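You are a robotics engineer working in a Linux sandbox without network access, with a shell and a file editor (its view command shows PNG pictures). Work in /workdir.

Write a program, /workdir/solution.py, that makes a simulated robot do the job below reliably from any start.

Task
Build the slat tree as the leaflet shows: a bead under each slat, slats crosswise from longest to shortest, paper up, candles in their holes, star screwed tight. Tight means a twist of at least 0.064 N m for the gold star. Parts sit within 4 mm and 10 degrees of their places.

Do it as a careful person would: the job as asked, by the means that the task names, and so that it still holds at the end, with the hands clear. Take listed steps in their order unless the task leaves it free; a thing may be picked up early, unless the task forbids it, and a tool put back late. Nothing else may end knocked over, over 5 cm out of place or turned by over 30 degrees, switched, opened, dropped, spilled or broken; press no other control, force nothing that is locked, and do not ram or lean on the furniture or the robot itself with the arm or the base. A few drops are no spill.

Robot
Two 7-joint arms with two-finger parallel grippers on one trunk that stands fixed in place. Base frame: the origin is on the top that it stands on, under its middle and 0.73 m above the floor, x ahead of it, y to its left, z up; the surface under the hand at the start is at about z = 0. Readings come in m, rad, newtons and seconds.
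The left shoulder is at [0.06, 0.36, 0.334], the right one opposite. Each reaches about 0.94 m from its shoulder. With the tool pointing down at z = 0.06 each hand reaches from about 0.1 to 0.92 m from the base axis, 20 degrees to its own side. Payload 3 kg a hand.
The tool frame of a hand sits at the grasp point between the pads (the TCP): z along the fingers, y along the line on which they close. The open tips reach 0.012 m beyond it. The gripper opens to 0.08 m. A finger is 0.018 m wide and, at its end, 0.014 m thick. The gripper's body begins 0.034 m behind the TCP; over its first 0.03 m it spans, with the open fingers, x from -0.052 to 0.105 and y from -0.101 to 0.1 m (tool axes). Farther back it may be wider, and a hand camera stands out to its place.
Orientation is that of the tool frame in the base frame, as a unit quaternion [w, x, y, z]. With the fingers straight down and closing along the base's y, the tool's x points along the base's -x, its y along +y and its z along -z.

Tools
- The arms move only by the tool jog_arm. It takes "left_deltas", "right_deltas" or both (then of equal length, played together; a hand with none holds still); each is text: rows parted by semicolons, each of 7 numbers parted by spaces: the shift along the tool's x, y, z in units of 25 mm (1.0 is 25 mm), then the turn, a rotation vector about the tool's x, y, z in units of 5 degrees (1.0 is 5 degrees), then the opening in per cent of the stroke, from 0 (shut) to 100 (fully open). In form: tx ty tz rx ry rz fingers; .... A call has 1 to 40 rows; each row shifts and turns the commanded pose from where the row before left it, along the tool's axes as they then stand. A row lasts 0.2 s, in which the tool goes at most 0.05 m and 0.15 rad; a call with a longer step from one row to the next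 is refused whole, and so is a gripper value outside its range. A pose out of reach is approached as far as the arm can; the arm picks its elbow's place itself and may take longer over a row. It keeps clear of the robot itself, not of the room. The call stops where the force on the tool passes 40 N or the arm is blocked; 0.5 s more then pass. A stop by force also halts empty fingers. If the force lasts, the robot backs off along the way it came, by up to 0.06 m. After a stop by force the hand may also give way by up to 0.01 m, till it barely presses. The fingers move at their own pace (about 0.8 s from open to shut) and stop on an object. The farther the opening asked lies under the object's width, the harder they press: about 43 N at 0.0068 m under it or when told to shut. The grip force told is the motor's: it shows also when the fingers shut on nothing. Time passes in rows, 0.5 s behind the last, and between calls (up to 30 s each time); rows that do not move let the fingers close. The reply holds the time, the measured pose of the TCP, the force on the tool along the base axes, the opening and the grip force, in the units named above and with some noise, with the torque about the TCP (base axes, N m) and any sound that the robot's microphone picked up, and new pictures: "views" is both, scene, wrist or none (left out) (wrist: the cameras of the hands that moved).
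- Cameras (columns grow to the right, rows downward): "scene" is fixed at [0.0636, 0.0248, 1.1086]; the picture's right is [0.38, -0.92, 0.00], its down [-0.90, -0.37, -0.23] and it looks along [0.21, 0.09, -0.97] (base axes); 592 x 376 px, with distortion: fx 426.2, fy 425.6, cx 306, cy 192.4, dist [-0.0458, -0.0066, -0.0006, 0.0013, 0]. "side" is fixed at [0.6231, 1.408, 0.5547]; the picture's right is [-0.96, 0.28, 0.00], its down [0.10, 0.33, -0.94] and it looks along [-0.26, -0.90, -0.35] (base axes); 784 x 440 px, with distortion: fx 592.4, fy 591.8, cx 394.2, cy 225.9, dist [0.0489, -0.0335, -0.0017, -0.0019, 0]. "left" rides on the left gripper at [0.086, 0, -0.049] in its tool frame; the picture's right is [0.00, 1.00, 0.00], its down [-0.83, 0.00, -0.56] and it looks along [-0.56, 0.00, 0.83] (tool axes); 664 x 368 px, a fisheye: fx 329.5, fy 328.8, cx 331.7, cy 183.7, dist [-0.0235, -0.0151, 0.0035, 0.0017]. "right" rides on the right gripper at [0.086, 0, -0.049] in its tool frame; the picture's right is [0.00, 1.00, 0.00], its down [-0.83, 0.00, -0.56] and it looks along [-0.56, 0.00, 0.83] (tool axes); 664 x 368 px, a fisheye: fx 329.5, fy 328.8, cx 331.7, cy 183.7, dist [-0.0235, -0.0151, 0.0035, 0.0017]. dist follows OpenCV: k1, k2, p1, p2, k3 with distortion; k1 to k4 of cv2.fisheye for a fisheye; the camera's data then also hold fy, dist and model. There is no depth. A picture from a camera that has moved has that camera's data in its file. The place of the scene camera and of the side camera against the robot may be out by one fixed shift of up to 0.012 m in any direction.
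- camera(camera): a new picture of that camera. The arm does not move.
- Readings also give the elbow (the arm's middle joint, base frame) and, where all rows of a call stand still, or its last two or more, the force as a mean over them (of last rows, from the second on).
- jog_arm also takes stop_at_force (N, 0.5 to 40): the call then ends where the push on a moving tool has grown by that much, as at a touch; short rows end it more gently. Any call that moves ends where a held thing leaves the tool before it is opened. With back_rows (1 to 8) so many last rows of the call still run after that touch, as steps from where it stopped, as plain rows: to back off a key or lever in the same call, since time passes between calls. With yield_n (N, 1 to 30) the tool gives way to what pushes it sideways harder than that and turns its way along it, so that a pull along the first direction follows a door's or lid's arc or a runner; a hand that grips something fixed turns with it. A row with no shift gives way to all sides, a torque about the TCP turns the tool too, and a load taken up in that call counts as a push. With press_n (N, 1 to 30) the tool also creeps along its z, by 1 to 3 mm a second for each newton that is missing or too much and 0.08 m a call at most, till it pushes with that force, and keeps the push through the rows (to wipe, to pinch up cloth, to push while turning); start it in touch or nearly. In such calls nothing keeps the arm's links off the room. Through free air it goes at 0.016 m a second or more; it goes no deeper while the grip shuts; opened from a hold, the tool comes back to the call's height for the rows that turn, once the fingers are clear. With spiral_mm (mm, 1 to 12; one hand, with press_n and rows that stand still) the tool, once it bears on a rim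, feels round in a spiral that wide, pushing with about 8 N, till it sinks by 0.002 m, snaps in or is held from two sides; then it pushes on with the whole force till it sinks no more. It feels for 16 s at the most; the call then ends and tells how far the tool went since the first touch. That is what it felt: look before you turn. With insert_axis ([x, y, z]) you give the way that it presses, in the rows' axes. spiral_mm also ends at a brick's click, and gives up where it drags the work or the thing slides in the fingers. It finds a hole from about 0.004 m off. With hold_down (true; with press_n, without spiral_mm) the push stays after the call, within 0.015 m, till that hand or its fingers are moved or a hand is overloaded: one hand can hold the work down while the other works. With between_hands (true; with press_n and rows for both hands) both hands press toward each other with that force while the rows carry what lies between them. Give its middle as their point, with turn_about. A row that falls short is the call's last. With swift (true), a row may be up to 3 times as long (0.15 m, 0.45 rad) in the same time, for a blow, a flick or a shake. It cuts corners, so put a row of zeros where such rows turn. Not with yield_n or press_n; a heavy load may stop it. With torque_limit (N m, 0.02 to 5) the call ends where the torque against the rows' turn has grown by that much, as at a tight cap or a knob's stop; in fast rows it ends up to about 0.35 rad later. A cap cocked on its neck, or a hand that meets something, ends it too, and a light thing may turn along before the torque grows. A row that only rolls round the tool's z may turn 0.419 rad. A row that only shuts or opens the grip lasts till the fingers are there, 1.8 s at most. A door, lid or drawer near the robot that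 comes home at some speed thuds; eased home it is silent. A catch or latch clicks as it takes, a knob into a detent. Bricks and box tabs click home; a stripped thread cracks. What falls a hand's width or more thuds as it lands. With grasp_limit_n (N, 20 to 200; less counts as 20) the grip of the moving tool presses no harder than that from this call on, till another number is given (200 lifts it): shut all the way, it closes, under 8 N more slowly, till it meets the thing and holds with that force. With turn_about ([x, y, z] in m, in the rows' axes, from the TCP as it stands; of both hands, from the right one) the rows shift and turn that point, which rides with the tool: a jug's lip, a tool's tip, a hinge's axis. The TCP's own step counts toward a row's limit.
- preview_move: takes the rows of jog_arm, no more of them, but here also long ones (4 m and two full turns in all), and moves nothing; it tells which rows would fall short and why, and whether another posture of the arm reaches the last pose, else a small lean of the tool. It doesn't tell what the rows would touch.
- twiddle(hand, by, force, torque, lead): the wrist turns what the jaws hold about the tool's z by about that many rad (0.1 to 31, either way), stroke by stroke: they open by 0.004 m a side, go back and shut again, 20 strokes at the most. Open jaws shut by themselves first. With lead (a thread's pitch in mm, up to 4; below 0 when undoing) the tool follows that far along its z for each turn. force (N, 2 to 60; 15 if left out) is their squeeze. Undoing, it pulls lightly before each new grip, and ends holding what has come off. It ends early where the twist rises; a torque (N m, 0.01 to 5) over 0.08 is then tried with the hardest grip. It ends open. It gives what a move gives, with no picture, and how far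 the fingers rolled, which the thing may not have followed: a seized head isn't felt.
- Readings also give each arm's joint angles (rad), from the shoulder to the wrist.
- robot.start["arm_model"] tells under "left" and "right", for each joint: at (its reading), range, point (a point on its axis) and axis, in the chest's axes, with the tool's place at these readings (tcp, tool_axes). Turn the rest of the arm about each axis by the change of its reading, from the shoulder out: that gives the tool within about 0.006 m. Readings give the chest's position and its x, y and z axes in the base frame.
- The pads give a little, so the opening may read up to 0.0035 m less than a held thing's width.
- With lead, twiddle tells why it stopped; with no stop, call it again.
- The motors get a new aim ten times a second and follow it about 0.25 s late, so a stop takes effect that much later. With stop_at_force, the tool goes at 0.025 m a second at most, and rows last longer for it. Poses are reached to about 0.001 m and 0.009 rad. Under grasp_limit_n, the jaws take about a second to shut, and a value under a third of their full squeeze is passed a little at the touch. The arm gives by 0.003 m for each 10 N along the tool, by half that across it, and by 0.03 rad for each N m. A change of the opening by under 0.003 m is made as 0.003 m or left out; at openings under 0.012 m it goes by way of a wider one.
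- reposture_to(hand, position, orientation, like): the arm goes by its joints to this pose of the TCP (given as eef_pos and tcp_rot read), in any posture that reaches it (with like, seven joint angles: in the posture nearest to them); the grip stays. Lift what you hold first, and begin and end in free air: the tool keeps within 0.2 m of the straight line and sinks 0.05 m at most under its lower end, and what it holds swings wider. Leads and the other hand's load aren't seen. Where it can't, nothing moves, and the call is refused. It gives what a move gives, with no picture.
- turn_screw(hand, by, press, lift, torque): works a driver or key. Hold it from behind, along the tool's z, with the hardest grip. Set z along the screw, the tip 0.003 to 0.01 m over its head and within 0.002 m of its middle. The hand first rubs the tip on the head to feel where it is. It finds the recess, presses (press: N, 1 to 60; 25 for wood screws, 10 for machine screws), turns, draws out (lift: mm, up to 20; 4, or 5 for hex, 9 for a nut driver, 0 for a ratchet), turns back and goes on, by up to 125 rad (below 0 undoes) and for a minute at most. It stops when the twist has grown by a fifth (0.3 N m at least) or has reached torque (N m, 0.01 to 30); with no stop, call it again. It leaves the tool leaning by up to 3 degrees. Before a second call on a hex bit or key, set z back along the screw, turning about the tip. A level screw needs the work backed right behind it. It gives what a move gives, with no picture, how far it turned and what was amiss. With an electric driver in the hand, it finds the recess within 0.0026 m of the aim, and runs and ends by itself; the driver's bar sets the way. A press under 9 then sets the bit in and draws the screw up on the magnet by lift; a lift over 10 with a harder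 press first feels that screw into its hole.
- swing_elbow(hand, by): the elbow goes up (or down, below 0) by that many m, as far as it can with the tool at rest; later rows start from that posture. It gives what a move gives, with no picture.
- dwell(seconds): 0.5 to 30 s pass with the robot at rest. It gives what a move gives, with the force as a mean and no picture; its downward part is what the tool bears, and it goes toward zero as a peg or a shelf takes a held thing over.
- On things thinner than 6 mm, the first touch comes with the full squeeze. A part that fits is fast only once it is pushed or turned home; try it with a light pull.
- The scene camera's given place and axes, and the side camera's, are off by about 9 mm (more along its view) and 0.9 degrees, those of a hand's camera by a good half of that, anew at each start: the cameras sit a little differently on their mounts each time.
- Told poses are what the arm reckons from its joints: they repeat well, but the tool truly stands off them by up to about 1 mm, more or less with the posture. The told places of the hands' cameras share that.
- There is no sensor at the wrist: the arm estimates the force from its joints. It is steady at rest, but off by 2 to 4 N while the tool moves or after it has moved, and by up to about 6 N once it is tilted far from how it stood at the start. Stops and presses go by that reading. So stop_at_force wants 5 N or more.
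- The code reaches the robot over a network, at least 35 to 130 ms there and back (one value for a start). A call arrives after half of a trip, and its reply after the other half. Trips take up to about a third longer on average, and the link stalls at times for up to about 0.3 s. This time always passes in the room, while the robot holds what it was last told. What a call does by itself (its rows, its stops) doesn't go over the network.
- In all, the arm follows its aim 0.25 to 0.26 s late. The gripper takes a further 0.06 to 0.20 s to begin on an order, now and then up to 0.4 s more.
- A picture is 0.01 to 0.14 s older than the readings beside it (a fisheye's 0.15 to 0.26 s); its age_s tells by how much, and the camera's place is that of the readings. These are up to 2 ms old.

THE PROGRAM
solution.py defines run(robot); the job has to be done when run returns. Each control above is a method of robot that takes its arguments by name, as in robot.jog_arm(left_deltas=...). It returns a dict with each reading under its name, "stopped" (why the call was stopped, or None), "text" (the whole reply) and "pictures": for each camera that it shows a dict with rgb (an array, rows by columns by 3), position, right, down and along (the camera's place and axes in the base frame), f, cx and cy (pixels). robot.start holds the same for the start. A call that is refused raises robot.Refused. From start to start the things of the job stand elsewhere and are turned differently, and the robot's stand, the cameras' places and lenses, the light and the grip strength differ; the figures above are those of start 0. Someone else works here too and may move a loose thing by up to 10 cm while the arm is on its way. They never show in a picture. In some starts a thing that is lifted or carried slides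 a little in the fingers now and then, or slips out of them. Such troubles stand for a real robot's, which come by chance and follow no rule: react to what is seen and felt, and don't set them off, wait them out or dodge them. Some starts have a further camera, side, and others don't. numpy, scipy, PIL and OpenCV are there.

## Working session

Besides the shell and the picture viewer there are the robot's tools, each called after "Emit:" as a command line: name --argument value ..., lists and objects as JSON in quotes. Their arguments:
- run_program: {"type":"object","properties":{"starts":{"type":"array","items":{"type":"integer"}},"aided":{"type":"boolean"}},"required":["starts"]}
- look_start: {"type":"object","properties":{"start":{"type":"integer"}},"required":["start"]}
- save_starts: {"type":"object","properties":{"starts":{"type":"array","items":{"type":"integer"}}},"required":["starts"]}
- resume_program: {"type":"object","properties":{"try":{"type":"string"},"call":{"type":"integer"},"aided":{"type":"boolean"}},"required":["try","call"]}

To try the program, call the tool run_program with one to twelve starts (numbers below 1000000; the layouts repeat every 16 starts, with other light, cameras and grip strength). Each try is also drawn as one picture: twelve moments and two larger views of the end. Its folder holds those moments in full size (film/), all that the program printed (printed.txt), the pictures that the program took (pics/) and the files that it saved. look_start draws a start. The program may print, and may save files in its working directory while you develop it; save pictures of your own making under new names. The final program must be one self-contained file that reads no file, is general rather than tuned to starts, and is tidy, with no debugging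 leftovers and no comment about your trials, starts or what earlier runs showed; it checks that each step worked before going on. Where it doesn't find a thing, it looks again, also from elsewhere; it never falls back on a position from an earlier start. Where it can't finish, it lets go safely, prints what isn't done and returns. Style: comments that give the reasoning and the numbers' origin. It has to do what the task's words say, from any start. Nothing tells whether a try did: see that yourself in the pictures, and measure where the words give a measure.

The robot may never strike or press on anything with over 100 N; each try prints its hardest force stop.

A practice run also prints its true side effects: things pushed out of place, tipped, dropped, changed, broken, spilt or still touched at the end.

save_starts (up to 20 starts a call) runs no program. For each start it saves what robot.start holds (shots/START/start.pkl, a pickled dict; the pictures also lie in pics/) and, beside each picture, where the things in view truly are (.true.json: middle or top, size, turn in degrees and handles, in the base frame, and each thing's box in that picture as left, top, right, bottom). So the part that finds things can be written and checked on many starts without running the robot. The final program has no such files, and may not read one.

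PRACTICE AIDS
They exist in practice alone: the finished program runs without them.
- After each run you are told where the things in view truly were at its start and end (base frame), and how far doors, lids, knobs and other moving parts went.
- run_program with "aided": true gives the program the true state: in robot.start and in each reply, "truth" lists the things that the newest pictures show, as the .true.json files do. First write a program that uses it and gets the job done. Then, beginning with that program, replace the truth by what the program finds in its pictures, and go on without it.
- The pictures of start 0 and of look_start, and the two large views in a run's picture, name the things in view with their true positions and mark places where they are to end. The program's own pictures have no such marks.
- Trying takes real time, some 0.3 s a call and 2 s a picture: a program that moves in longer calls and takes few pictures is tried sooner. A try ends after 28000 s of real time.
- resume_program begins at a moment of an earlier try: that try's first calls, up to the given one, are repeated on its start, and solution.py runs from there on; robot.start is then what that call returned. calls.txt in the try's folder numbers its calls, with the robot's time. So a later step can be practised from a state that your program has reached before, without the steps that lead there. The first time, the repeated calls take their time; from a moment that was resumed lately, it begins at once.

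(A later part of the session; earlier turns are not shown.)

```bash
cd /workdir && cat src/00_head.py src/10_geometry.py src/20_things.py
```

```text
import collections
import contextlib
import itertools

import cv2
import numpy as np
from numpy.linalg import inv, norm
from scipy import ndimage
from scipy.linalg import block_diag
from scipy.sparse import csgraph
from scipy.spatial.transform import Rotation

UP = np.array([0.0, 0.0, 1.0])


# ---------------------------------------------------------------------------------------------
# Poses (4 x 4, or stacks of them) and solids
# ---------------------------------------------------------------------------------------------

def unit(v):
    v = np.asarray(v, float)
    return v / (np.linalg.norm(v, axis=-1, keepdims=True) + 1e-12)


def pose(position=(0, 0, 0), rotation=np.eye(3)):
    T = np.eye(4)
    T[:3, :3], T[:3, 3] = rotation, position
    return T


def shift(x=0.0, y=0.0, z=0.0):
    return pose((x, y, z))


def turn(axis, degrees):
    """Rotation about "x", "y" or "z"."""
    return pose(rotation=Rotation.from_euler(axis, degrees, degrees=True).as_matrix())


def twist(v):
    """Pose from a shift and a rotation vector."""
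    return pose(v[:3], Rotation.from_rotvec(v[3:6]).as_matrix())


def rotvec(R):
    return Rotation.from_matrix(R[..., :3, :3]).as_rotvec()


def carry(T, points):
    return np.asarray(points) @ T[:3, :3].T + T[:3, 3]


def blend(A, B, share):
    """The pose that lies `share` of the way from A to B."""
    step = Rotation.from_rotvec(share * rotvec(A[:3, :3].T @ B[:3, :3])).as_matrix()
    return pose(A[:3, 3] + share * (B[:3, 3] - A[:3, 3]), A[:3, :3] @ step)


def apart(A, B):
    """Distance (m) and angle (degrees) between two poses."""
    return norm(A[:3, 3] - B[:3, 3]), np.degrees(norm(rotvec(A[:3, :3].T @ B[:3, :3])))


def heading(T):
    """Direction of a pose's x axis about the vertical, in degrees."""
    return np.degrees(np.arctan2(T[1, 0], T[0, 0]))


def angle(a, b):
    return np.degrees(np.arccos(np.clip(unit(a) @ unit(b), -1, 1)))


def wrap(degrees, period=360):
    return (degrees + period / 2) % period - period / 2


def pointing(position, axis):
    """A pose whose z is `axis`, reached from upright by the shortest turn."""
    across = np.cross(UP, axis)
    across = unit(across) if norm(across) > 1e-9 else np.array([1.0, 0, 0])
    return twist(np.r_[position, across * np.radians(angle(UP, axis))])


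def block(x, y, z, T=np.eye(4)):
    """A solid is a list of boxes (pose, half sizes). This one spans the ranges x, y and z of T."""
    low, high = np.array([x, y, z], float).T
    return [(T @ pose((low + high) / 2), (high - low) / 2)]


def drum(radius, z, T=np.eye(4), boxes=4):
    """A cylinder, as the polygon that some crossed boxes make."""
    side = radius * np.tan(np.pi / (2 * boxes))
    return [block((-radius, radius), (-side, side), z, T @ turn("z", 180 * i / boxes))[0] for i in range(boxes)]


def moved(T, solid):
    return [(T @ frame, half) for frame, half in solid]


def stacked(solid):
    return np.array([box[0] for box in solid]), np.array([box[1] for box in solid])


def ball_gaps(centres, radii, solid):
    """Least distance from a solid of each set of balls; centres is (sets, balls, 3)."""
    poses, halves = stacked(solid)
    local = np.einsum("nsmi,mij->nsmj", centres[:, :, None] - poses[:, :3, 3], poses[:, :3, :3], optimize=True)
    return (norm(np.maximum(np.abs(local) - halves, 0), axis=-1) - radii[:, None]).min(axis=(1, 2))


def solid_gaps(poses, body, solid, far=0.04):
    """Least distance (at most `far`) from a solid of `body` at each pose, by separating axes."""
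    gaps = np.full(len(poses), far)
    if not solid or not body:
        return gaps
    (own, own_half), (other, other_half) = stacked(body), stacked(solid)
    own = poses[:, None] @ own
    offset = np.einsum("nbmi,mij->nbmj", own[:, :, None, :3, 3] - other[:, :3, 3], other[:, :3, :3], optimize=True)
    rough = norm(np.maximum(np.abs(offset) - other_half, 0), axis=-1) - norm(own_half, axis=1)[:, None]
    n, b, m = np.nonzero(rough < far)
    if len(n):
        A, B = own[n, b, :3, :3].transpose(0, 2, 1), other[m, :3, :3].transpose(0, 2, 1)
        crossed = np.cross(A[:, :, None], B[:, None]).reshape(-1, 9, 3)
        axes = unit(np.concatenate([A, B, crossed + 1e-9], axis=1))
        spans = [(np.abs(axes @ M.transpose(0, 2, 1)) * half[:, None]).sum(-1)
                 for M, half in ((A, own_half[b]), (B, other_half[m]))]
        between = np.abs((axes * (own[n, b, :3, 3] - other[m, :3, 3])[:, None]).sum(-1))
        np.minimum.at(gaps, n, (between - spans[0] - spans[1]).max(axis=1))
    return gaps


def hidden(eye, points, solid):
    """Which points lie behind (or in) a solid, seen from `eye`."""
    if not solid or not len(points):
        return np.zeros(len(points), bool)
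    poses, halves = stacked(solid)
    start = np.einsum("mi,mij->mj", eye - poses[:, :3, 3], poses[:, :3, :3])[:, :, None]
    way = poses[:, :3, :3].transpose(0, 2, 1) @ (points - eye).T + 1e-12
    a, b = (-halves[:, :, None] - start) / way, (halves[:, :, None] - start) / way
    enters, leaves = np.minimum(a, b).max(1), np.maximum(a, b).min(1)
    return ((enters < leaves) & (enters < 1) & (leaves > 0)).any(axis=0)


# ---------------------------------------------------------------------------------------------
# The things: sizes (measured in the hand cameras' pictures), solids and ways to grip them
# ---------------------------------------------------------------------------------------------

BOARD = 0.009  # height of the work board above the table
SLAT_LENGTHS = (0.23, 0.2, 0.17, 0.14, 0.11, 0.08)
TIP = 0.012  # the finger tips reach this far beyond the TCP
ROUND = np.array([turn("z", yaw) for yaw in range(0, 360, 15)])


def downward(yaw=0.0, lean=0.0):
    """Fingers down. At yaw 0 the camera is on the robot's side; a lean above 0 raises the camera."""
    return turn("z", yaw) @ turn("y", 180 + lean)


def pinch(point, yaw, lean, depth, across=0.0):
    """The tool pose that has `point` between the pads, `depth` from the tips, `across` toward the camera."""
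    return pose(point) @ downward(yaw, lean) @ shift(-across, 0, depth - TIP)


# What shows of a thing is a list of outlines. "solid": the silhouette of the points' convex hull;
# "face" and "hole": a loop with the colour inside or outside it, which shows where it runs anticlockwise.
Outline = collections.namedtuple("Outline", "kind colour points")
Grasp = collections.namedtuple("Grasp", "cost tool width")  # the tool's pose is in the thing's frame


def rings(*profile, x=0.0, count=24):
    """Circles about z, one for each (radius, height)."""
    around = np.arange(count) * 2 * np.pi / count
    return np.concatenate([np.c_[x + r * np.cos(around), r * np.sin(around), np.full(count, z)] for r, z in profile])


def frames(*profile):
    """Rectangles about z, one for each (half length, half width, height)."""
    return np.array([(a * x, b * y, z) for x, y, z in profile for a, b in ((1, 1), (-1, 1), (-1, -1), (1, -1))])


class Thing:
    name, colour = "", ""
    solid, outlines = [], []  # for keeping clear of it, and for seeing it
    sure = 0.55  # the share of its outlines that tells it from look-alikes; the thing itself shows about 0.1 more
    rests, yaws = [np.eye(4)], range(0, 180, 5)  # the ways it can lie on a flat top, and the turns to search
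    flat = 5  # degrees within which it is taken to lie flat
    twins = np.array([np.eye(4), turn("z", 180)])  # the turns that leave it as it was

    def __init__(self, T=None):
        self.pose = T

    def body(self):
        return moved(self.pose, self.solid)

    @property
    def place(self):
        return self.pose[:3, 3]

    def serves(self, grasp):
        """Whether it can be put in its place from this grasp, with that place in the camera's view."""
        return angle(grasp[:3, 2], -UP) < 42

    def nearest(self, seat):
        """The seat, turned as the thing now is."""
        return min(seat @ self.twins, key=lambda twin: apart(twin, self.pose)[1])


class Bead(Thing):
    """A barrel about z, with its origin in the middle."""
    name, colour, sure = "bead", "red", 0.8
    rests, yaws = [shift(z=0.0075), shift(z=0.015) @ turn("x", 90)], range(0, 180, 30)
    twins = ROUND
    solid = drum(0.015, (-0.0075, 0.0075))
    outlines = [Outline("solid", "red", rings(*((0.015 - 0.0026 * abs(h) ** 3.5, 0.0075 * h) for h in np.linspace(-1, 1, 7)))),
                *(Outline("hole", "red", rings((0.0091, 0.0075 * side))[::side]) for side in (1, -1))]

    def grasps(self):
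        """On a leaning finger the bead sits toward the low corner."""
        for yaw, lean, depth in itertools.product(range(0, 360, 15), (0, 15, -15, 30, -30, 45, -50), (0.006, 0.0045, 0.003)):
            across = 0.002 if lean == 0 else -0.004 * lean / 45
            yield Grasp(abs(lean) / 15 + (0.006 - depth) * 400, pinch((0, 0, 0), yaw, lean, depth, across), 0.03)


class Slat(Thing):
    """Its length along x, the paper toward z, the origin in the middle."""
    colour, sure = "green", 0.72
    rests = [shift(z=0.006), shift(z=0.015) @ turn("x", 90)]

    def __init__(self, length, T=None):
        super().__init__(T)
        self.length = length
        self.name = f"{length * 1000:.0f} mm slat"
        self.solid = block((-length / 2, length / 2), (-0.015, 0.015), (-0.006, 0.006))
        self.sockets = [side * (length / 2 - 0.013) for side in (-1, 1)] if length > 0.15 else []
        self.outlines = [Outline("solid", "green", frames((length / 2, 0.015, -0.006), (length / 2, 0.015, 0.006))),
                         Outline("hole", "green", frames((0.0064, 0.0064, 0.006))),
                         *(Outline("hole", "green", rings((0.00595, 0.006), x=x, count=16)) for x in self.sockets)]

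    def grasps(self):
        """Best near the middle, with the square hole a little toward the camera, where it shows."""
        for side, lean, ahead, room in itertools.product((1, -1), (0, 15, -15, 30, 40), np.arange(-0.097, 0.1, 0.015),
                                                         (0.0015, 0.004)):
            if abs(ahead) < self.length / 2 - 0.01:
                sin, cos = np.sin(np.radians(abs(lean))), np.cos(np.radians(lean))
                depth = (0.006 - room - 0.009 * sin) / cos
                cost = abs(lean) / 15 + abs(ahead - 0.008) * (40 if ahead > 0 else 55) + (room - 0.0015) * 300
                yield Grasp(cost, pinch((side * ahead, 0, 0), 90 - 90 * side, lean, depth), 0.03)


class Candle(Thing):
    """Stands along z on its origin."""
    name, colour, flat = "candle", "white", 12
    rests, yaws = [shift(z=0.0055) @ turn("y", 90), np.eye(4)], range(0, 360, 15)
    twins = ROUND
    solid = drum(0.0055, (0, 0.037), boxes=2) + drum(0.002, (0.037, 0.049), boxes=2)
    outlines = [Outline("solid", "white", rings((0.0039, 0), (0.0055, 0.0016), (0.0055, 0.0371))),
                Outline("solid", "gold", rings((0.0012, 0.0371), (0.0027, 0.042), (0.0003, 0.0493), count=12))]

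    def grasps(self):
        """With the camera low the hand leans out of the tree, and sees the candle's foot."""
        for yaw, lean in itertools.product(range(0, 360, 15), (-22, -14, -30)):
            yield Grasp(abs(lean + 22) / 10, pinch((0, 0, 0.031), yaw, lean, 0.007), 0.011)
        for twin in self.twins:  # for one that lies: by its lower end, which leaves room for the other hand
            yield Grasp(3, twin @ shift(z=0.007) @ turn("x", -90) @ pinch((0, 0, 0), -90, 0, 0.004), 0.011)


class Star(Thing):
    """From the hub's underside along z to the top point; the plate's faces look along y."""
    name, colour, sure, flat = "star", "gold", 0.64, 0
    rests, yaws = [shift(z=0.012) @ turn("x", 97), np.eye(4)], range(0, 360, 8)
    solid = drum(0.011, (0, 0.012)) + block((-0.027, 0.027), (-0.0042, 0.0042), (0.011, 0.062))
    ray = np.array([(x, y, z) for x, z in ((0, -0.004), (0.0075, 0.0103), (0, 0.0276), (-0.0075, 0.0103))
                    for y in (-0.0042, 0.0042)])
    outlines = [Outline("solid", "gold", points) for points in
                [rings((0.0109, 0), (0.0109, 0.012)), rings((0.005, 0.012), (0.004, 0.022), count=8),
                 *map(carry, (shift(z=0.0341) @ turn("y", 72 * i) for i in range(5)), [ray] * 5)]]
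    outlines.append(Outline("hole", "gold", rings((0.0033, 0), count=12)[::-1]))

    def grasps(self):
        """Lying, it can only be taken by the hub; only from the top, by the plate's faces, can the wrist screw it on."""
        for side, lean, depth in itertools.product((90, -90), (0, -10, 10, -20), (0.009, 0.007, 0.005)):
            lying = shift(0, 0, 0.0005 - 0.0002 * max(lean, 0)) @ turn("z", 90 + side) @ turn("x", -90)
            yield Grasp(abs(lean) / 10 + (0.009 - depth) * 300, lying @ pinch((0, 0, 0), -90, lean, depth), 0.022)
        for yaw in (0, 180):
            yield Grasp(0, pinch((0, 0, 0.039), yaw, 0, 0.007), 0.01)


class Foot(Thing):
    """The foot with its square rod; the origin is on the board."""
    name, colour, sure, yaws = "foot", "white", 0.7, [0]
    radius, top, shoulder, stud = 0.058, 0.036, 0.201, 0.209
    solid = drum(radius, (0, top)) + block((-0.006, 0.006), (-0.006, 0.006), (top, stud))
    outlines = [Outline("face", "white", rings((radius - 0.0003, top - 0.0007), count=64)),
                Outline("solid", "wood", frames((0.006, 0.006, top), (0.006, 0.006, 0.197), (0.0042, 0.0042, shoulder))),
                Outline("solid", "white", rings((0.003, shoulder), (0.003, stud), count=12))]


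class Rack(Thing):
    """The candles' rack, along x; the origin is on the board."""
    name, colour, sure = "rack", "wood", 0.45
    solid = block((-0.126, 0.126), (-0.015, 0.015), (0, 0.012))
    outlines = [Outline("solid", "wood", frames((0.126, 0.015, 0), (0.126, 0.015, 0.012)))]
    sockets = 0.042 * (np.arange(6) - 2.5)


class Leaflet(Thing):
    """The origin is the middle of its lower edge. Board, walls and bin stand fixed around it."""
    name, colour = "leaflet", "white"
    sheet = shift(z=0.0035) @ turn("y", 29.6)
    solid = (block((-0.001, 0.008), (-0.213, 0.213), (0, 0.302), sheet)
             + block((0.004, 0.06), (-0.213, 0.213), (0, 0.2), sheet))
    outlines = [Outline("face", "white", carry(sheet @ shift(z=0.151) @ turn("y", -90), frames((0.151, 0.2107, 0))))]
    ground = (block((-0.345, 0.205), (-0.44, 0.44), (-0.05, 0)) + block((-0.8, 0.2), (-0.8, 1), (-0.1, -BOARD)))
    room = (block((0.2, 0.4), (-1, 1.2), (-0.1, 1.2)) + block((-1.2, 0.4), (-1, -0.8), (-0.1, 1.2))
            + block((-0.05, 0.2), (0.46, 0.8), (0, 0.15)))
```

```bash
cd /workdir && cat src/30_vision.py src/40_arm.py
```

```text
# ---------------------------------------------------------------------------------------------
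# Pictures, and fitting the things' outlines to the edges in them
# ---------------------------------------------------------------------------------------------

# The materials' R, G and B as multiples of the work board's, measured in the hand cameras' pictures.
COLOURS = {"green": (0.43, 0.84, 0.68), "red": (1.03, 0.4, 0.47), "gold": (1.06, 0.98, 0.52),
           "wood": (1.2, 1.06, 0.88), "white": (1.59, 1.67, 1.88)}
Camera = collections.namedtuple("Camera", "correction tint")  # from its told pose to the true one; how it shows the board


class View:
    """One picture of a hand camera. `mount` is its told pose; `blockers` is what of the robot may hide things."""

    def __init__(self, picture, camera, blockers):
        axes = np.array([picture["right"], picture["down"], picture["along"]]).T
        self.mount = pose(picture["position"], Rotation.from_matrix(axes).as_matrix())
        self.camera, self.blockers = camera, blockers
        self.focal, self.centre = np.array([picture["f"], picture["fy"]]), np.array([picture["cx"], picture["cy"]])
        self.lens = np.r_[picture["dist"][::-1], 1]
        self.size = np.array(picture["rgb"].shape[1::-1])
        self.image = cv2.GaussianBlur(np.float32(picture["rgb"] / np.median(picture["rgb"][::4, ::4, 1])), (0, 0), 0.6)

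    @property
    def pose(self):
        return self.mount @ self.camera.correction

    def read(self, pixels):
        """The colours at these pixels, with the board at about (1, 1, 1)."""
        flat = np.float32(pixels).reshape(-1, pixels.shape[-2], 2)
        colours = cv2.remap(self.image, flat, None, cv2.INTER_LINEAR, borderMode=cv2.BORDER_REPLICATE)
        return colours.reshape(*pixels.shape[:-1], 3) / self.camera.tint

    def project(self, points):
        T = self.pose
        local = (points - T[:3, 3]) @ T[:3, :3]
        out = norm(local[..., :2], axis=-1, keepdims=True) + 1e-12
        theta = np.minimum(np.arctan2(out, local[..., 2:]), 1.4)
        return self.centre + self.focal * local[..., :2] / out * theta * np.polyval(self.lens, theta ** 2)

    def shows(self, pixels):
        """Inside the picture and inside the fisheye's circle, which ends at about one focal length."""
        inside = ((pixels > 2) & (pixels < self.size - 3)).all(-1)
        return inside & (norm((pixels - self.centre) / self.focal, axis=-1) < 0.97)


def contrast(outline):
    """Weights on R, G and B whose sum falls where the outline's material ends.

    On white that is plain brightness. Around a hole it is the depth of the colour, as the hole may be
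    dark or show bare wood. Else the sum is 0 on the material in any shade and below 0 on the board,
    so that a dark side face makes no edge against the top.
    """
    colour = unit(COLOURS[outline.colour])
    if outline.colour == "white":
        return colour / 1.5
    return unit(colour - 0.95 * colour.mean()) if outline.kind == "hole" else unit(colour * colour.sum() - 1)


Marks = collections.namedtuple("Marks", "points pixels normals slopes weights total")


def marks(thing, view, others):
    """Points on the thing's outlines that should show as edges, with their normals (away from the material)."""
    eye = view.pose[:3, 3]
    parts, cones = [], []
    for outline in thing.outlines:
        loop = carry(thing.pose, outline.points)
        if outline.kind == "solid":
            local = (loop - eye) @ pointing(eye, loop.mean(0) - eye)[:3, :3]
            loop = loop[cv2.convexHull(np.float32(local[:, :2] / np.abs(local[:, 2:]))[:, None], returnPoints=False)[:, 0]]
        sides = np.roll(loop, -1, axis=0) - loop
        facing = outline.kind == "solid" or unit(np.cross(sides[0], sides[1])) @ unit(eye - loop.mean(0)) > 0.2
        outward = unit(np.cross(loop - eye, sides))
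        outward *= -np.sign(outward @ (loop.mean(0) - eye))[:, None]
        # One mark for every 3 px, but fewer on long sides, so that a slat's short ends count too.
        spans = norm(np.cross(unit(loop + sides / 2 - eye), sides), axis=1) * view.focal[0] / norm(loop - eye, axis=1)
        counts = np.cumsum(np.r_[0, np.minimum(spans / 3, np.maximum(spans / 12, 20))])
        index, shares = np.divmod(np.interp(np.arange(0.5, counts[-1] * facing), counts, np.arange(len(counts))), 1)
        index = index.astype(int)
        hole = outline.kind == "hole"
        parts.append((loop[index] + shares[:, None] * sides[index], sides[index], outward[index] * (-1 if hole else 1),
                      np.tile(contrast(outline), (len(index), 1)), np.full(len(index), "hole" if hole else outline.colour)))
        if not hole:
            cones.append((outward, norm(loop.mean(0) - eye), outline.colour))
    points, sides, outward, weights, kinds = (np.concatenate(column) for column in zip(*parts))

    # An edge doesn't show where something hides it, or where its own colour lies beside it.
    beside = points + outward * norm(points - eye, axis=1, keepdims=True) * 2 / view.focal[0] - eye
    keep = np.ones(len(points), bool)
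    for planes, distance, colour in cones:
        covered = ((beside @ planes.T).max(axis=1) < 0) & (kinds != "hole")
        keep &= ~(covered & ((kinds == colour) | (norm(points - eye, axis=1) > distance)))
    total = keep.sum()
    pixels = view.project(points)
    keep &= view.shows(pixels)
    others = [other for other in others if other is not thing]
    alike = [box for other in others if other.colour == thing.colour != "white" for box in other.body()]
    keep[keep] = ~hidden(eye, eye + 3 * beside[keep], alike)
    nearer = points + 0.003 * unit(eye - points)
    keep[keep] = ~hidden(eye, nearer[keep], view.blockers + [box for other in others for box in other.body()])

    points, pixels = points[keep], pixels[keep]
    slopes = (view.project(points[:, None] + 1e-5 * np.eye(3)) - pixels[:, None]) / 1e-5
    normals = unit(np.einsum("nij,ni->nj", slopes, sides[keep])[:, ::-1] * [1, -1])
    slopes = np.einsum("nij,nj->ni", slopes, normals)
    signs = np.sign((slopes * outward[keep]).sum(axis=1, keepdims=True))
    return Marks(points, pixels, normals * signs, slopes * signs, weights[keep], total)


def edges(found, view, reach):
    """For each mark, how many px along its normal the material ends (nan if not within `reach`)."""
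    if not len(found.points):
        return np.zeros(0)
    blur = max(0.8, reach / 5)
    steps = np.arange(-int(2 * reach + 6 * blur + 4), int(2 * reach + 6 * blur + 4) + 1) / 2
    normals = found.normals[:, None]
    lines = found.pixels[:, None] + steps[:, None] * normals
    colours = np.mean([view.read(lines + along * normals[..., ::-1] * [1, -1]) for along in (-1, 0, 1)], axis=0)
    profile = (colours * found.weights[:, None]).sum(axis=-1)
    # The slope, scaled to the height of a step that the lens has blurred by about 1 px. Noise is about 0.02.
    drop = -ndimage.gaussian_filter1d(profile, 2 * blur, order=1, mode="nearest") * 5 * np.hypot(blur, 1.1)
    inner, outer = (np.roll(profile, side * int(2 * blur + 3), axis=1) for side in (1, -1))
    peaks = (drop > np.roll(drop, 1, axis=1)) & (drop >= np.roll(drop, -1, axis=1)) & (np.abs(steps) <= reach)
    peaks &= (drop > 0.07) & (inner > 0.55 * outer) & view.shows(lines)
    best = np.argmax(peaks * np.sqrt(np.abs(drop)) * np.exp(-0.7 * (steps / reach) ** 2), axis=1)
    a, b, c = (drop[np.arange(len(best)), np.clip(best + i, 0, len(steps) - 1)] for i in (-1, 0, 1))
    return np.where(peaks.any(axis=1), steps[best] + 0.25 * (a - c) / (a - 2 * b + c - 1e-9), np.nan)


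def leeway(sideways, height, tilt, yaw, T=np.eye(4)):
    """How far a pose may be off along and about T's x, y and z: standard deviations in mm and degrees."""
    shifts, turns = np.r_[np.broadcast_to(sideways, 2), height] / 1000, np.radians(np.r_[np.broadcast_to(tilt, 2), yaw])
    return block_diag(T[:3, :3] * shifts, T[:3, :3] * turns)


STANDING = leeway(20, 0.1, 0.1, 30)
UPRIGHT = leeway(3, 2, 2, 10)
LEANING = leeway(20, 6, 25, 30)
Match = collections.namedtuple("Match", "share seen")


def fit(groups, views, others=(), reach=10, mounts=()):
    """Moves groups (things, leeway) onto their edges, by robust Gauss-Newton over a narrowing search.

    A thing may be in several groups, and cameras are fitted too if `mounts` lists them as (camera, leeway).
    Edges may also lie about a third of a pixel in or out in each view, since blur lets the brighter side grow.
    """
    things = list({thing: None for group, _ in groups for thing in group})
    sigmas = block_diag(*(spread for _, spread in (*groups, *mounts)), 0.3 * np.eye(2 * len(views)))
    state, first_bias = np.zeros(len(sigmas)), 6 * (len(groups) + len(mounts))
    for span in (reach, reach, max(reach / 2, 3), max(reach / 4, 3), 2.5, 2):
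        rows, misses = [], []
        for thing, (v, view) in itertools.product(things, enumerate(views)):
            found = marks(thing, view, others)
            offsets = edges(found, view, span)
            good = np.isfinite(offsets)
            points, slopes, T = found.points[good], found.slopes[good], view.pose
            row = np.zeros((len(points), len(sigmas)))
            for g, (group, _) in enumerate(groups):
                if thing in group:
                    row[:, 6 * g:6 * g + 6] = np.c_[slopes, np.cross(points - group[0].place, slopes)]
            for c, (camera, _) in enumerate(mounts, len(groups)):
                if camera is view.camera:
                    row[:, 6 * c:6 * c + 6] = -np.c_[slopes @ T[:3, :3], np.cross(points - T[:3, 3], slopes) @ T[:3, :3]]
            bias = first_bias + 2 * v + (found.weights[good].sum(axis=1) > 1)
            row[np.arange(len(points)), bias] = 1
            rows.append(row)
            misses.append(offsets[good] - state[bias])
        J, miss, step = np.concatenate(rows) @ sigmas, np.concatenate(misses), np.zeros(len(sigmas))
        for scale in (span, span / 2, span / 3, span / 3):
            weighted = J.T / (1 + ((miss - J @ step) / scale) ** 2) ** 2 / max(1, span / 5) ** 2
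            step = np.linalg.solve(weighted @ J + np.eye(len(step)), weighted @ miss - np.linalg.solve(sigmas, state))
        step = sigmas @ step
        state += step
        for g, (group, _) in enumerate(groups):
            pivot = pose(group[0].place)
            for thing in group:
                thing.pose = pivot @ twist(step[6 * g:6 * g + 6]) @ inv(pivot) @ thing.pose
        for c, (camera, _) in enumerate(mounts, len(groups)):
            camera.correction[:] = camera.correction @ twist(step[6 * c:6 * c + 6])


def match(things, views, others=()):
    """The share of the marks that have their edge within 1.2 px + 0.5 mm, and how many whole outlines' worth show."""
    hits = count = seen = 0
    for view, thing in itertools.product(views, things):
        found = marks(thing, view, others)
        hits += (np.abs(edges(found, view, 4)) < 1.2 + 0.0005 * norm(found.slopes, axis=1)).sum()
        count += len(found.points)
        seen += len(found.points) / max(found.total, 1) / len(things)
    return Match(hits / (count + 2), seen)


def sweep(thing, view, shifts):
    """Moves the thing by whichever of the shifts puts the most contrast across its outlines."""
    found = marks(thing, view, ())
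    pixels = view.project(found.points + shifts[:, None])
    inside, outside = ((view.read(pixels + side * found.normals) * found.weights).sum(axis=-1) for side in (-5, 5))
    thing.pose = pose(shifts[np.argmax((np.clip(inside - outside, -0.5, 0.5) * view.shows(pixels)).sum(axis=1))]) @ thing.pose


class Plan:
    """A top view of the work area, made of several pictures, in which things are searched by their footprints."""
    cell = 0.0025

    def __init__(self, views, leaflet, colour, height, known):
        self.corner = np.r_[-0.05, leaflet.place[1] - 0.7]
        x, y = np.meshgrid(*(self.corner[i] + self.cell * np.arange(count) for i, count in enumerate((310, 540))))
        points = np.dstack([x, y, np.full_like(x, height)])

        def hue(rgb):  # brightness counts little, since shade changes it
            logs = np.log(np.asarray(rgb) + 0.1)
            return logs - 0.8 * logs.mean(axis=-1, keepdims=True) - 0.2 * np.log(1.1)

        wanted, total, count = hue(COLOURS[colour]), 0, 0
        for view in views:
            pixels, eye, coarse = view.project(points), view.pose[:3, 3], points[2::5, 2::5]
            behind = hidden(eye, coarse.reshape(-1, 3), view.blockers + known).reshape(coarse.shape[:2])
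            weight = view.shows(pixels) * ~behind.repeat(5, 0).repeat(5, 1) / ((points - eye) ** 2).sum(axis=-1)
            hues = hue(view.read(pixels))
            hues /= np.maximum(hues @ wanted / (wanted @ wanted), 1)[..., None]  # a deeper colour is as good
            total += weight * np.maximum(1 - norm(hues - wanted, axis=-1) / norm(wanted), 0)
            count += weight
        self.likeness = np.float32(total / (count + 0.1))

    def search(self, thing, rest, count):
        """The best few places for the thing, lying as in `rest`: its colour inside the footprint and none around."""
        best, yaws = np.zeros_like(self.likeness), np.zeros_like(self.likeness)
        shapes = [carry(rest, outline.points) for outline in thing.outlines if outline.colour == thing.colour]
        half = int(norm(np.concatenate(shapes)[:, :2], axis=1).max() / self.cell) + 5
        for yaw in thing.yaws:
            inside = np.zeros((2 * half + 1, 2 * half + 1), np.float32)
            for shape in shapes:
                corners = (carry(turn("z", yaw), shape)[:, :2] / self.cell + half) * 16
                cv2.fillConvexPoly(inside, cv2.convexHull(np.int32(corners)), 1, shift=4)
            around = cv2.dilate(inside, np.ones((7, 7))) - inside
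            score = cv2.filter2D(self.likeness, -1, inside / inside.sum() - around / around.sum(), borderType=cv2.BORDER_CONSTANT)
            yaws[score > best] = yaw
            best = np.maximum(best, score)
        for _ in range(count):
            row, column = np.unravel_index(np.argmax(best), best.shape)
            if best[row, column] > 0.06:
                yield shift(*self.corner + self.cell * np.array([column, row])) @ turn("z", yaws[row, column]) @ rest
            cv2.circle(best, (int(column), int(row)), 8, 0, -1)


# ---------------------------------------------------------------------------------------------
# The arms' kinematics and shape
# ---------------------------------------------------------------------------------------------

# The hand in its tool frame, from the data sheet and from pictures taken with the other hand:
# body, the box on its -x side, the camera's stalk and the camera on its +x side.
PALM = (block((-0.021, 0.021), (-0.101, 0.101), (-0.06, -0.034))
        + block((-0.032, 0.032), (-0.104, 0.102), (-0.13, -0.06))
        + block((-0.052, -0.02), (-0.017, 0.017), (-0.078, -0.041))
        + block((-0.04, 0.04), (-0.007, 0.007), (-0.007, 0.007), shift(0.06, 0, -0.072) @ turn("y", -24))
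        + block((-0.016, 0.016), (-0.017, 0.017), (-0.028, 0.002), shift(0.086, 0, -0.049) @ turn("y", -34)))


def fingers(gap):
    solid = []
    for side in (-1, 1):
        solid += block((-0.009, 0.009), sorted((side * gap / 2, side * (gap / 2 + 0.014))), (-0.008, TIP))
        solid += block((-0.011, 0.011), sorted((side * (gap / 2 + 0.004), side * (gap / 2 + 0.026))), (-0.034, -0.008))
    return solid


class Arm:
    """Joint axes from the robot's own model, with balls around the links."""

    def __init__(self, name, start):
        model = start["arm_model"][name]
        chest = pose(start["chest position"], np.array(start["chest axes"]).T)
        self.name = name
        self.zero = np.array(model["at"])
        self.low, self.high = np.array(model["range"]).T
        self.points = carry(chest, model["point"])
        self.axes = unit(np.array(model["axis"]) @ chest[:3, :3].T)
        self.tool = chest @ pose(model["tcp"], Rotation.from_matrix(np.array(model["tool_axes"]).T).as_matrix())
        self.shoulder = self.points[1]
        self.sense = np.sign(self.axes[0, 2])  # the left arm counts its rolling joints the other way

        # Link sizes as the scene camera shows them. The forearm passes the wrist on one side.
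        p, a, z = self.points, self.axes, self.tool[:3, 2]
        upper, fore = unit(p[2] - p[1]), a[4] * np.sign(a[4] @ (p[4] - p[3]))
        balls = [(0, p[1] - d * UP, 0.058) for d in (0.1, 0.16)]
        balls += [(0, p[1] + d * a[1], 0.062) for d in (-0.07, 0, 0.07)]
        balls += [(0, p[1] - 0.075 * UP - 0.045 * self.sense * a[1], 0.058)]
        balls += [(1, p[1] + d * upper, 0.06) for d in (0.1, 0.17, 0.24, 0.3)]
        balls += [(3, p[3] + d * a[3], 0.06) for d in (-0.055, 0, 0.055)]
        balls += [(3, p[4] - d * fore, 0.06) for d in (0.33, 0.27, 0.21)]
        balls += [(4, p[4] - d * fore + 0.08 * self.sense * a[5], 0.04) for d in (0.15, 0.11, 0.06)]
        balls += [(4, p[4] + 0.07 * self.sense * a[5], 0.058), (5, p[4], 0.055)]
        balls += [(5, p[6] - d * z, 0.055) for d in (0.147, 0.087)] + [(6, p[6] - 0.032 * z, 0.05)]
        self.link, self.centres, self.radii = (np.array(column) for column in zip(*balls))
        at = pose(self.shoulder * [1, 1, 0])
        # Felt with a slat's end: from 40 mm up the column is wider than it looks.
        self.stand = (drum(0.072, (0, 0.04), at) + drum(0.089, (0.038, 0.2), at @ shift(0.011), boxes=8)
                      + block((-0.15, 0.0), (-0.095, 0.095), (0, 0.02), at)
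                      + block((-0.15, 0.0), (-0.07, 0.07), (0, 0.13), at))

    def links(self, q):
        """How each link has moved from where the model gives it: (postures, 7, 4, 4)."""
        steps = np.tile(np.eye(4), (len(q), 7, 1, 1))
        turns = ((q - self.zero)[:, :, None] * self.axes).reshape(-1, 3)
        steps[..., :3, :3] = Rotation.from_rotvec(turns).as_matrix().reshape(-1, 7, 3, 3)
        steps[..., :3, 3] = self.points - np.einsum("njab,jb->nja", steps[..., :3, :3], self.points)
        for j in range(1, 7):
            steps[:, j] = steps[:, j - 1] @ steps[:, j]
        return steps

    def tools(self, q):
        return self.links(q)[:, 6] @ self.tool

    def balls(self, q):
        links = self.links(q)[:, self.link]
        return np.einsum("nbij,bj->nbi", links[..., :3, :3], self.centres) + links[..., :3, 3]

    def strain(self, q):
        """A cost of postures, and its slope: near a joint's end, or with the elbow swung out."""
        over = np.maximum(0.35 - (self.high - q), 0) - np.maximum(0.35 - (q - self.low), 0)
        swing = np.array([0, 0, 0.25, 0, 0.1, 0, 0])
        return (8 * over ** 2 + swing * q ** 2).sum(-1), 16 * over + 2 * swing * q

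    def solve(self, q, goals, rounds=40, ease=0.0):
        """Damped least squares from the postures q. With `ease` the elbow also seeks less strain."""
        q = q.copy()
        for i in range(rounds + 1):
            links = self.links(q)
            tools = links[:, 6] @ self.tool
            miss = np.c_[goals[:, :3, 3] - tools[:, :3, 3],
                         0.3 * rotvec(goals[:, :3, :3] @ tools[:, :3, :3].transpose(0, 2, 1))]
            if i == rounds:
                return q, norm(miss, axis=1) < 0.001
            axes = np.einsum("njab,jb->nja", links[..., :3, :3], self.axes)
            points = np.einsum("njab,jb->nja", links[..., :3, :3], self.points) + links[..., :3, 3]
            J = np.concatenate([np.cross(axes, tools[:, None, :3, 3] - points), 0.3 * axes], axis=2)
            wish = -np.clip(ease * self.strain(q)[1], -0.15, 0.15) * (i < rounds - 6)
            rest = miss - np.einsum("nja,nj->na", J, wish)
            step = wish + (J @ np.linalg.solve(J.transpose(0, 2, 1) @ J + 1e-4 * np.eye(6), rest[..., None]))[..., 0]
            step /= np.maximum(1, np.abs(step).max(axis=1, keepdims=True) / 0.4)
            q = np.clip(q + step, self.low + 0.02, self.high - 0.02)

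    def postures(self, goals, swings=(0.0,)):
        """Elbow-up postures for each goal: (goals, tries, 7), and which of them reach it."""
        wrists = goals[:, :3, 3] - 0.2 * goals[:, :3, 2] - self.shoulder
        bearing = np.arctan2(wrists[:, 1], wrists[:, 0])
        yaw = np.arctan2(-goals[:, 0, 1], goals[:, 1, 1])
        roll = wrap(self.sense * (bearing - yaw) - (self.low[6] + self.high[6]) / 2, 2 * np.pi)
        seeds = np.tile([0, 0, 0, 2.3, 0, 0.85, 0], (len(goals), len(swings), 1)).astype(float)
        seeds[..., 0] = self.sense * bearing[:, None] - swings
        seeds[..., 2] = swings
        seeds[..., 6] = (roll + (self.low[6] + self.high[6]) / 2)[:, None]
        seeds = np.clip(seeds, self.low + 0.1, self.high - 0.1).reshape(-1, 7)
        q, reached = self.solve(seeds, np.repeat(goals, len(swings), axis=0), ease=0.15)
        return q.reshape(len(goals), -1, 7), reached.reshape(len(goals), -1)
```

```bash
cd /workdir && cat src/50_motion.py
```

```text
# ---------------------------------------------------------------------------------------------
# Moving a hand clear of everything known
# ---------------------------------------------------------------------------------------------

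class Trouble(Exception):
    """A step didn't work. The job looks at things anew and tries it again."""


# The scene camera's pole stands between the arms, with a bracket that reaches forward.
POLE = drum(0.05, (0, 0.06)) + block((-0.03, 0.03), (-0.03, 0.03), (0, 1.1)) + block((0, 0.065), (-0.035, 0.035), (0.05, 0.2))
CAMERA = shift(0.086, 0, -0.049) @ turn("y", -34)  # in the tool frame; it looks along its z
SPARE = 0.013  # the fingers open this much wider than what they take or let go
Reach = collections.namedtuple("Reach", "cost index tool high posture")


class Hand:
    def __init__(self, name, scene):
        self.name, self.scene = name, scene
        self.arm = Arm(name, scene.robot.start)
        self.opening = 0.08
        self.load, self.grip, self.width = None, None, 0.0  # the thing held, its pose in the tool frame, its width
        self.camera = Camera(np.eye(4), np.array([1.08, 1, 0.84]))
        self.side = np.sign(self.arm.shoulder[1])
        # Where it waits while the other hand works: high up, and on the open side also swung out.
        rest = shift(-0.24, 0.74, 0.42) @ downward(128) if name == "left" else shift(0.4, -0.33, 0.4) @ downward()
        self.rest = self.arm.postures(rest[None])[0][0, 0]

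    @property
    def other(self):
        return next(hand for hand in self.scene.hands if hand is not self)

    @property
    def q(self):
        return np.array(self.scene.readings[f"{self.name}_joint angles"])

    @property
    def gap(self):
        return self.scene.readings[f"{self.name}_finger_gap"]

    @property
    def pose(self):
        rotation = Rotation.from_quat(np.roll(self.scene.readings[f"{self.name}_tcp_rot"], -1))
        return pose(self.scene.readings[f"{self.name}_eef_pos"], rotation.as_matrix())

    @property
    def roll(self):
        """Degrees that the wrist stands from the middle of its range, counted the way that tightens a screw."""
        sense = np.sign(self.arm.axes[6] @ self.arm.tool[:3, 2])
        return sense * np.degrees(self.q[6] - (self.arm.low[6] + self.arm.high[6]) / 2)

    def front(self):
        """The fingers as they stand, with what they hold."""
        return fingers(self.gap) + (moved(self.grip, self.load.solid) if self.load else [])

    def shape(self):
        return moved(self.pose, PALM + self.front())

    def view(self, picture):
        blockers = POLE + moved(self.pose, fingers(self.gap)) + moved(self.other.pose, PALM + fingers(self.other.gap))
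        for hand in self.scene.hands:
            links = zip(hand.arm.balls(hand.q[None])[0], hand.arm.radii, hand.arm.link)
            blockers += hand.arm.stand + [(pose(centre), np.full(3, 0.9 * radius)) for centre, radius, link in links
                                          if hand is not self or link < 4]
        return View(picture, self.camera, blockers)

    def look(self):
        """A picture may be 0.26 s old, so the hand rests first."""
        self.scene.call("dwell", seconds=0.5)
        return self.view(self.scene.robot.camera(camera=self.name)["pictures"][self.name])

    def look_at(self, target, distance, yaw, lean, avoid=()):
        """A picture of the target from about that side, or None if the arm can't get there."""
        changes = list(itertools.product((0, 20, -20, 40, -40), (0, 10, -10)))
        cameras = [downward(yaw + a, lean + b) @ CAMERA for a, b in changes]
        tools = np.array([pose(target - distance * T[:3, 2], T[:3, :3]) @ inv(CAMERA) for T in cameras])
        solid = self.scene.obstacles() + self.other.shape() + list(avoid)
        costs = [abs(a) / 20 + abs(b) / 10 for a, b in changes]
        reach = next(self.reaches(tools, costs, self.front(), np.zeros(3), solid, self.other.q), None)
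        if not reach or not self.travel(reach.posture):
            return None
        view = self.look()
        view.blockers += moved(self.pose, self.front())
        return view

    # ----- clearances -----

    def hand_gaps(self, tools, front, solid):
        """The palm keeps 3 mm more than the fingers, as small turns move its ends farther."""
        return np.minimum(solid_gaps(tools, PALM, solid + self.scene.ground() + self.arm.stand) - 0.003,
                          solid_gaps(tools, front, solid + self.arm.stand))

    def arm_gaps(self, q, front, solid, partner):
        """Room of the links, and of the hand from both arms. Links keep 10 mm more, for the elbow's play."""
        arm, other = self.arm, self.other.arm
        balls, tools, outer = arm.balls(q), arm.tools(q), arm.link >= 4
        solid = solid + self.scene.ground() + other.stand + moved(other.tools(partner[None])[0], PALM)
        gaps = [ball_gaps(balls[:, arm.link > 0], arm.radii[arm.link > 0], solid) - 0.01,
                ball_gaps(balls[:, outer], arm.radii[outer], arm.stand) - 0.01]
        others = np.broadcast_to(other.balls(partner[None]), balls.shape)
        for own, centres, radii in ((outer, balls[:, arm.link < 2], arm.radii[arm.link < 2]), (arm.link > 0, others, other.radii)):
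            between = norm(balls[:, own, None] - centres[:, None], axis=-1) - arm.radii[own, None] - radii
            local = np.einsum("nbi,nij->nbj", centres - tools[:, None, :3, 3], tools[:, :3, :3])
            gaps += [between.min(axis=(1, 2)) - 0.01, ball_gaps(local, radii, PALM + front) - 0.01]
        return np.min(gaps, axis=0)

    def reaches(self, tools, costs, front, rise, solid, partner=None):
        """Ways to stand at one of `tools` and move straight by `rise` from there, roughly best first."""
        partner = self.other.rest if partner is None else partner
        shares = (0, 0.15, 0.35, 0.65, 1)
        lines = np.repeat(tools[None], len(shares), axis=0)
        lines[..., :3, 3] += np.reshape(shares, (-1, 1, 1)) * rise
        left = np.nonzero(solid_gaps(tools, front, self.scene.ground(), far=0.002) > 0.0005)[0]
        left = left[np.argsort(np.array(costs)[left], kind="stable")]
        swings = (0.0, 0.7, -0.7, 1.4, -1.4)
        for first in range(0, len(left), 48):
            batch = left[first:first + 48]
            room = self.hand_gaps(lines[:, batch].reshape(-1, 4, 4), front, solid).reshape(len(shares), -1).min(0)
            batch, room = batch[room > 0.001], room[room > 0.001]
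            if not len(batch):
                continue
            q, good = self.arm.postures(tools[batch], swings)
            q, index, room = q[good], np.repeat(batch, len(swings))[good.ravel()], np.repeat(room, len(swings))[good.ravel()]
            if not len(q):
                continue
            cost = np.array(costs)[index] + 0.012 / (room + 0.002) + self.arm.strain(q)[0]
            room = self.arm_gaps(q, front, solid, partner)
            for line in lines[2::2]:
                q, good = self.arm.solve(q, line[index], rounds=8)
                room = np.minimum(room, np.where(good, self.arm_gaps(q, front, solid, partner), -1))
            cost += 0.03 / (np.abs(room) + 0.01) + self.arm.strain(q)[0] + 0.15 * np.abs(q - self.q).max(axis=1)
            for i in np.argsort(cost):
                if room[i] > 0:
                    yield Reach(cost[i], index[i], tools[index[i]], lines[-1, index[i]], q[i])

    # ----- long moves, by the joints -----

    def path_gaps(self, q):
        front, solid, tools = self.front(), self.scene.obstacles(), self.arm.tools(q)
        solid = solid + self.other.shape()
        return np.min([self.hand_gaps(tools, front, solid), self.arm_gaps(q, front, solid, self.other.q),
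                       solid_gaps(tools, front, self.scene.ground())], axis=0)

    def route(self, goal, margin, detours, banned):
        """The quickest chain of joint-space lines that keeps the margin, by way of raised postures and random detours."""
        ends = np.array([self.q, goal])
        tools = self.arm.tools(ends)
        seeds, vias, random = [], [], np.random.default_rng(detours)
        for q, tool in zip(ends, tools):
            outward = unit((tool[:3, 3] - self.arm.shoulder) * [1, 1, 0])
            for height, out in itertools.product((0.0, 0.2, 0.31, 0.38), (0, 0.1, -0.1)):
                seeds.append(q)
                vias.append(pose(out * outward + UP * max(height - tool[2, 3], 0.02)) @ tool)
        for share in random.uniform(-0.5, 1.5, detours).clip(0, 1):
            seeds.append(ends[0] + share * (ends[1] - ends[0]))
            away = random.normal(size=3) * random.choice((0.03, 0.08, 0.15))
            vias.append(shift(*away[:2], abs(away[2])) @ self.arm.tools(seeds[-1][None])[0])
        vias, good = self.arm.solve(np.array(seeds), np.array(vias), rounds=15)
        between = np.linspace(*ends, 7)
        middle = np.tile(self.rest, (21, 1))  # high up, on bearings between the ends', with their rolls or one between
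        middle[:, [0, 6]] = [(q[0] + q[2], roll) for q in between for roll in (q[6], *ends[:, 6])]
        nodes = np.concatenate([ends, vias[good], np.clip(middle, self.arm.low + 0.1, self.arm.high - 0.1)])
        room = self.path_gaps(nodes)

        def needed(points):  # less near the two ends, which may well lie close to things
            away = norm(points[:, None] - tools[:, :3, 3], axis=-1)
            return np.minimum(margin, (room[:2] - 0.004 + 3 * margin * away).min(axis=1))

        def free(a, b):
            q = np.linspace(a, b, 4 + int(np.abs(b - a).max() / 0.04))
            points = self.arm.tools(q)[:, :3, 3]
            straight = np.linspace(points[0], points[-1], len(q))
            return (norm(points - straight, axis=1).max() < 0.16 and points[:, 2].min() > straight[:, 2].min() - 0.03
                    and (self.path_gaps(q) >= needed(points)).all())

        nodes = nodes[room >= needed(self.arm.tools(nodes)[:, :3, 3])]
        times = 0.8 + 1.4 * np.abs(nodes[:, None] - nodes).max(axis=-1)  # seconds that reposture_to takes
        for refused in banned:
            times[0, np.abs(nodes - refused).max(axis=1) < 0.05] = np.inf
        checked = set()
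        while True:
            before = csgraph.dijkstra(times, indices=1, return_predecessors=True, directed=False)[1]
            if before[0] < 0:
                return None
            chain = [0]
            while chain[-1] != 1:
                chain.append(before[chain[-1]])
            for a, b in zip(chain, chain[1:]):
                if (a, b) not in checked and not free(nodes[a], nodes[b]):
                    times[a, b] = times[b, a] = np.inf
                    break
                checked.add((a, b))
            else:
                return nodes[chain[1:]]

    def travel(self, goal):
        """Goes to a posture, and tells whether there was a free way."""
        banned = []
        for _ in range(6):
            if np.abs(goal - self.q).max() < 0.003:
                return True
            routes = (self.route(goal, *effort, banned) for effort in ((0.035, 0), (0.02, 0), (0.015, 40), (0.008, 100)))
            chain = next((chain for chain in routes if chain is not None), None)
            if chain is None:
                break
            try:
                for q in chain:
                    tool = self.arm.tools(q[None])[0]
                    stopped = self.scene.call("reposture_to", hand=self.name, position=tool[:3, 3].tolist(), like=q.tolist(),
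                                              orientation=np.roll(Rotation.from_matrix(tool[:3, :3]).as_quat(), 1).tolist())
                    self.follow()
                    if stopped:
                        raise Trouble(f"the {self.name} arm was stopped on its way: {stopped}")
                return True
            except self.scene.robot.Refused:
                banned.append(q)
        return False

    def go(self, goal):
        if not self.travel(goal):
            raise Trouble(f"no free way for the {self.name} arm")

    def park(self):
        if np.abs(self.q - self.rest).max() > 0.15:
            self.go(self.rest)

    # ----- short moves, in straight lines -----

    def rows(self, goals, step, degrees):
        rows, at = [], self.pose
        for goal in goals:
            start, count = at, int(max(np.divide(apart(at, goal), (step, degrees)))) + 1
            for share in np.arange(1, count + 1) / count:
                local = inv(at) @ blend(start, goal, share)
                rows.append([*local[:3, 3] / 0.025, *np.degrees(rotvec(local)) / 5])
                at = at @ local
        return "; ".join(" ".join(f"{value:.5f}" for value in [*row, self.opening / 0.0008]) for row in rows or [[0] * 6])

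    def move(self, *goals, step=0.015, degrees=8, **options):
        """Straight through the goals, so far in each row; tells why it stopped short, if it did."""
        stopped = self.scene.call("jog_arm", **{f"{self.name}_deltas": self.rows(goals, step, degrees)}, views="none", **options)
        self.follow()
        return stopped

    def spin(self, by, axis, rate=8, **options):
        """Rolls by so many degrees, `rate` in a row, about the upright line through the point `axis`."""
        pivot, tool = pose(axis), self.pose
        turns = np.linspace(0, by, int(abs(by) / rate) + 2)[1:]
        return self.move(*(pivot @ turn("z", -a) @ inv(pivot) @ tool for a in turns), degrees=rate + 0.1, **options)

    def set_fingers(self, opening):
        if opening != self.opening:
            self.opening = opening
            self.move()

    def follow(self):
        """What the hand holds goes with it, unless it has left the fingers."""
        if self.load:
            self.load.pose = self.pose @ self.grip
            if self.gap < 0.004 or "left the tool" in (self.scene.readings["stopped"] or ""):
                lost, self.load.pose, self.load = self.load, None, None
                raise Trouble(f"the {lost.name} slipped out of the fingers")

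    def take(self, thing, grasp):
        """Shuts the fingers, and tells by their gap whether they have it; the pads give by up to 3.5 mm."""
        self.set_fingers(0.0)
        if not grasp.width - 0.004 < self.gap < grasp.width + 0.002:
            self.set_fingers(grasp.width + SPARE)
            return False
        off = inv(self.pose) @ thing.pose @ grasp.tool
        centred = twist(np.r_[off[:3, 3], rotvec(off)] * [1, 0, 1, 0, 1, 0])  # the pads square it between them
        self.load, self.grip, self.width = thing, centred @ inv(grasp.tool), grasp.width
        return True

    def lift(self, high):
        """Toward `high`, as far as what the hand holds stays clear of the arm's column."""
        line = np.array([blend(self.pose, high, share) for share in np.linspace(0.2, 1, 9)])
        clear = np.minimum.accumulate(solid_gaps(line, self.front(), self.arm.stand) > 0.008)
        self.move(line[max(clear.sum() - 1, 0)])

    def release(self, spare=SPARE):
        self.load = None
        self.set_fingers(self.width + spare)
```

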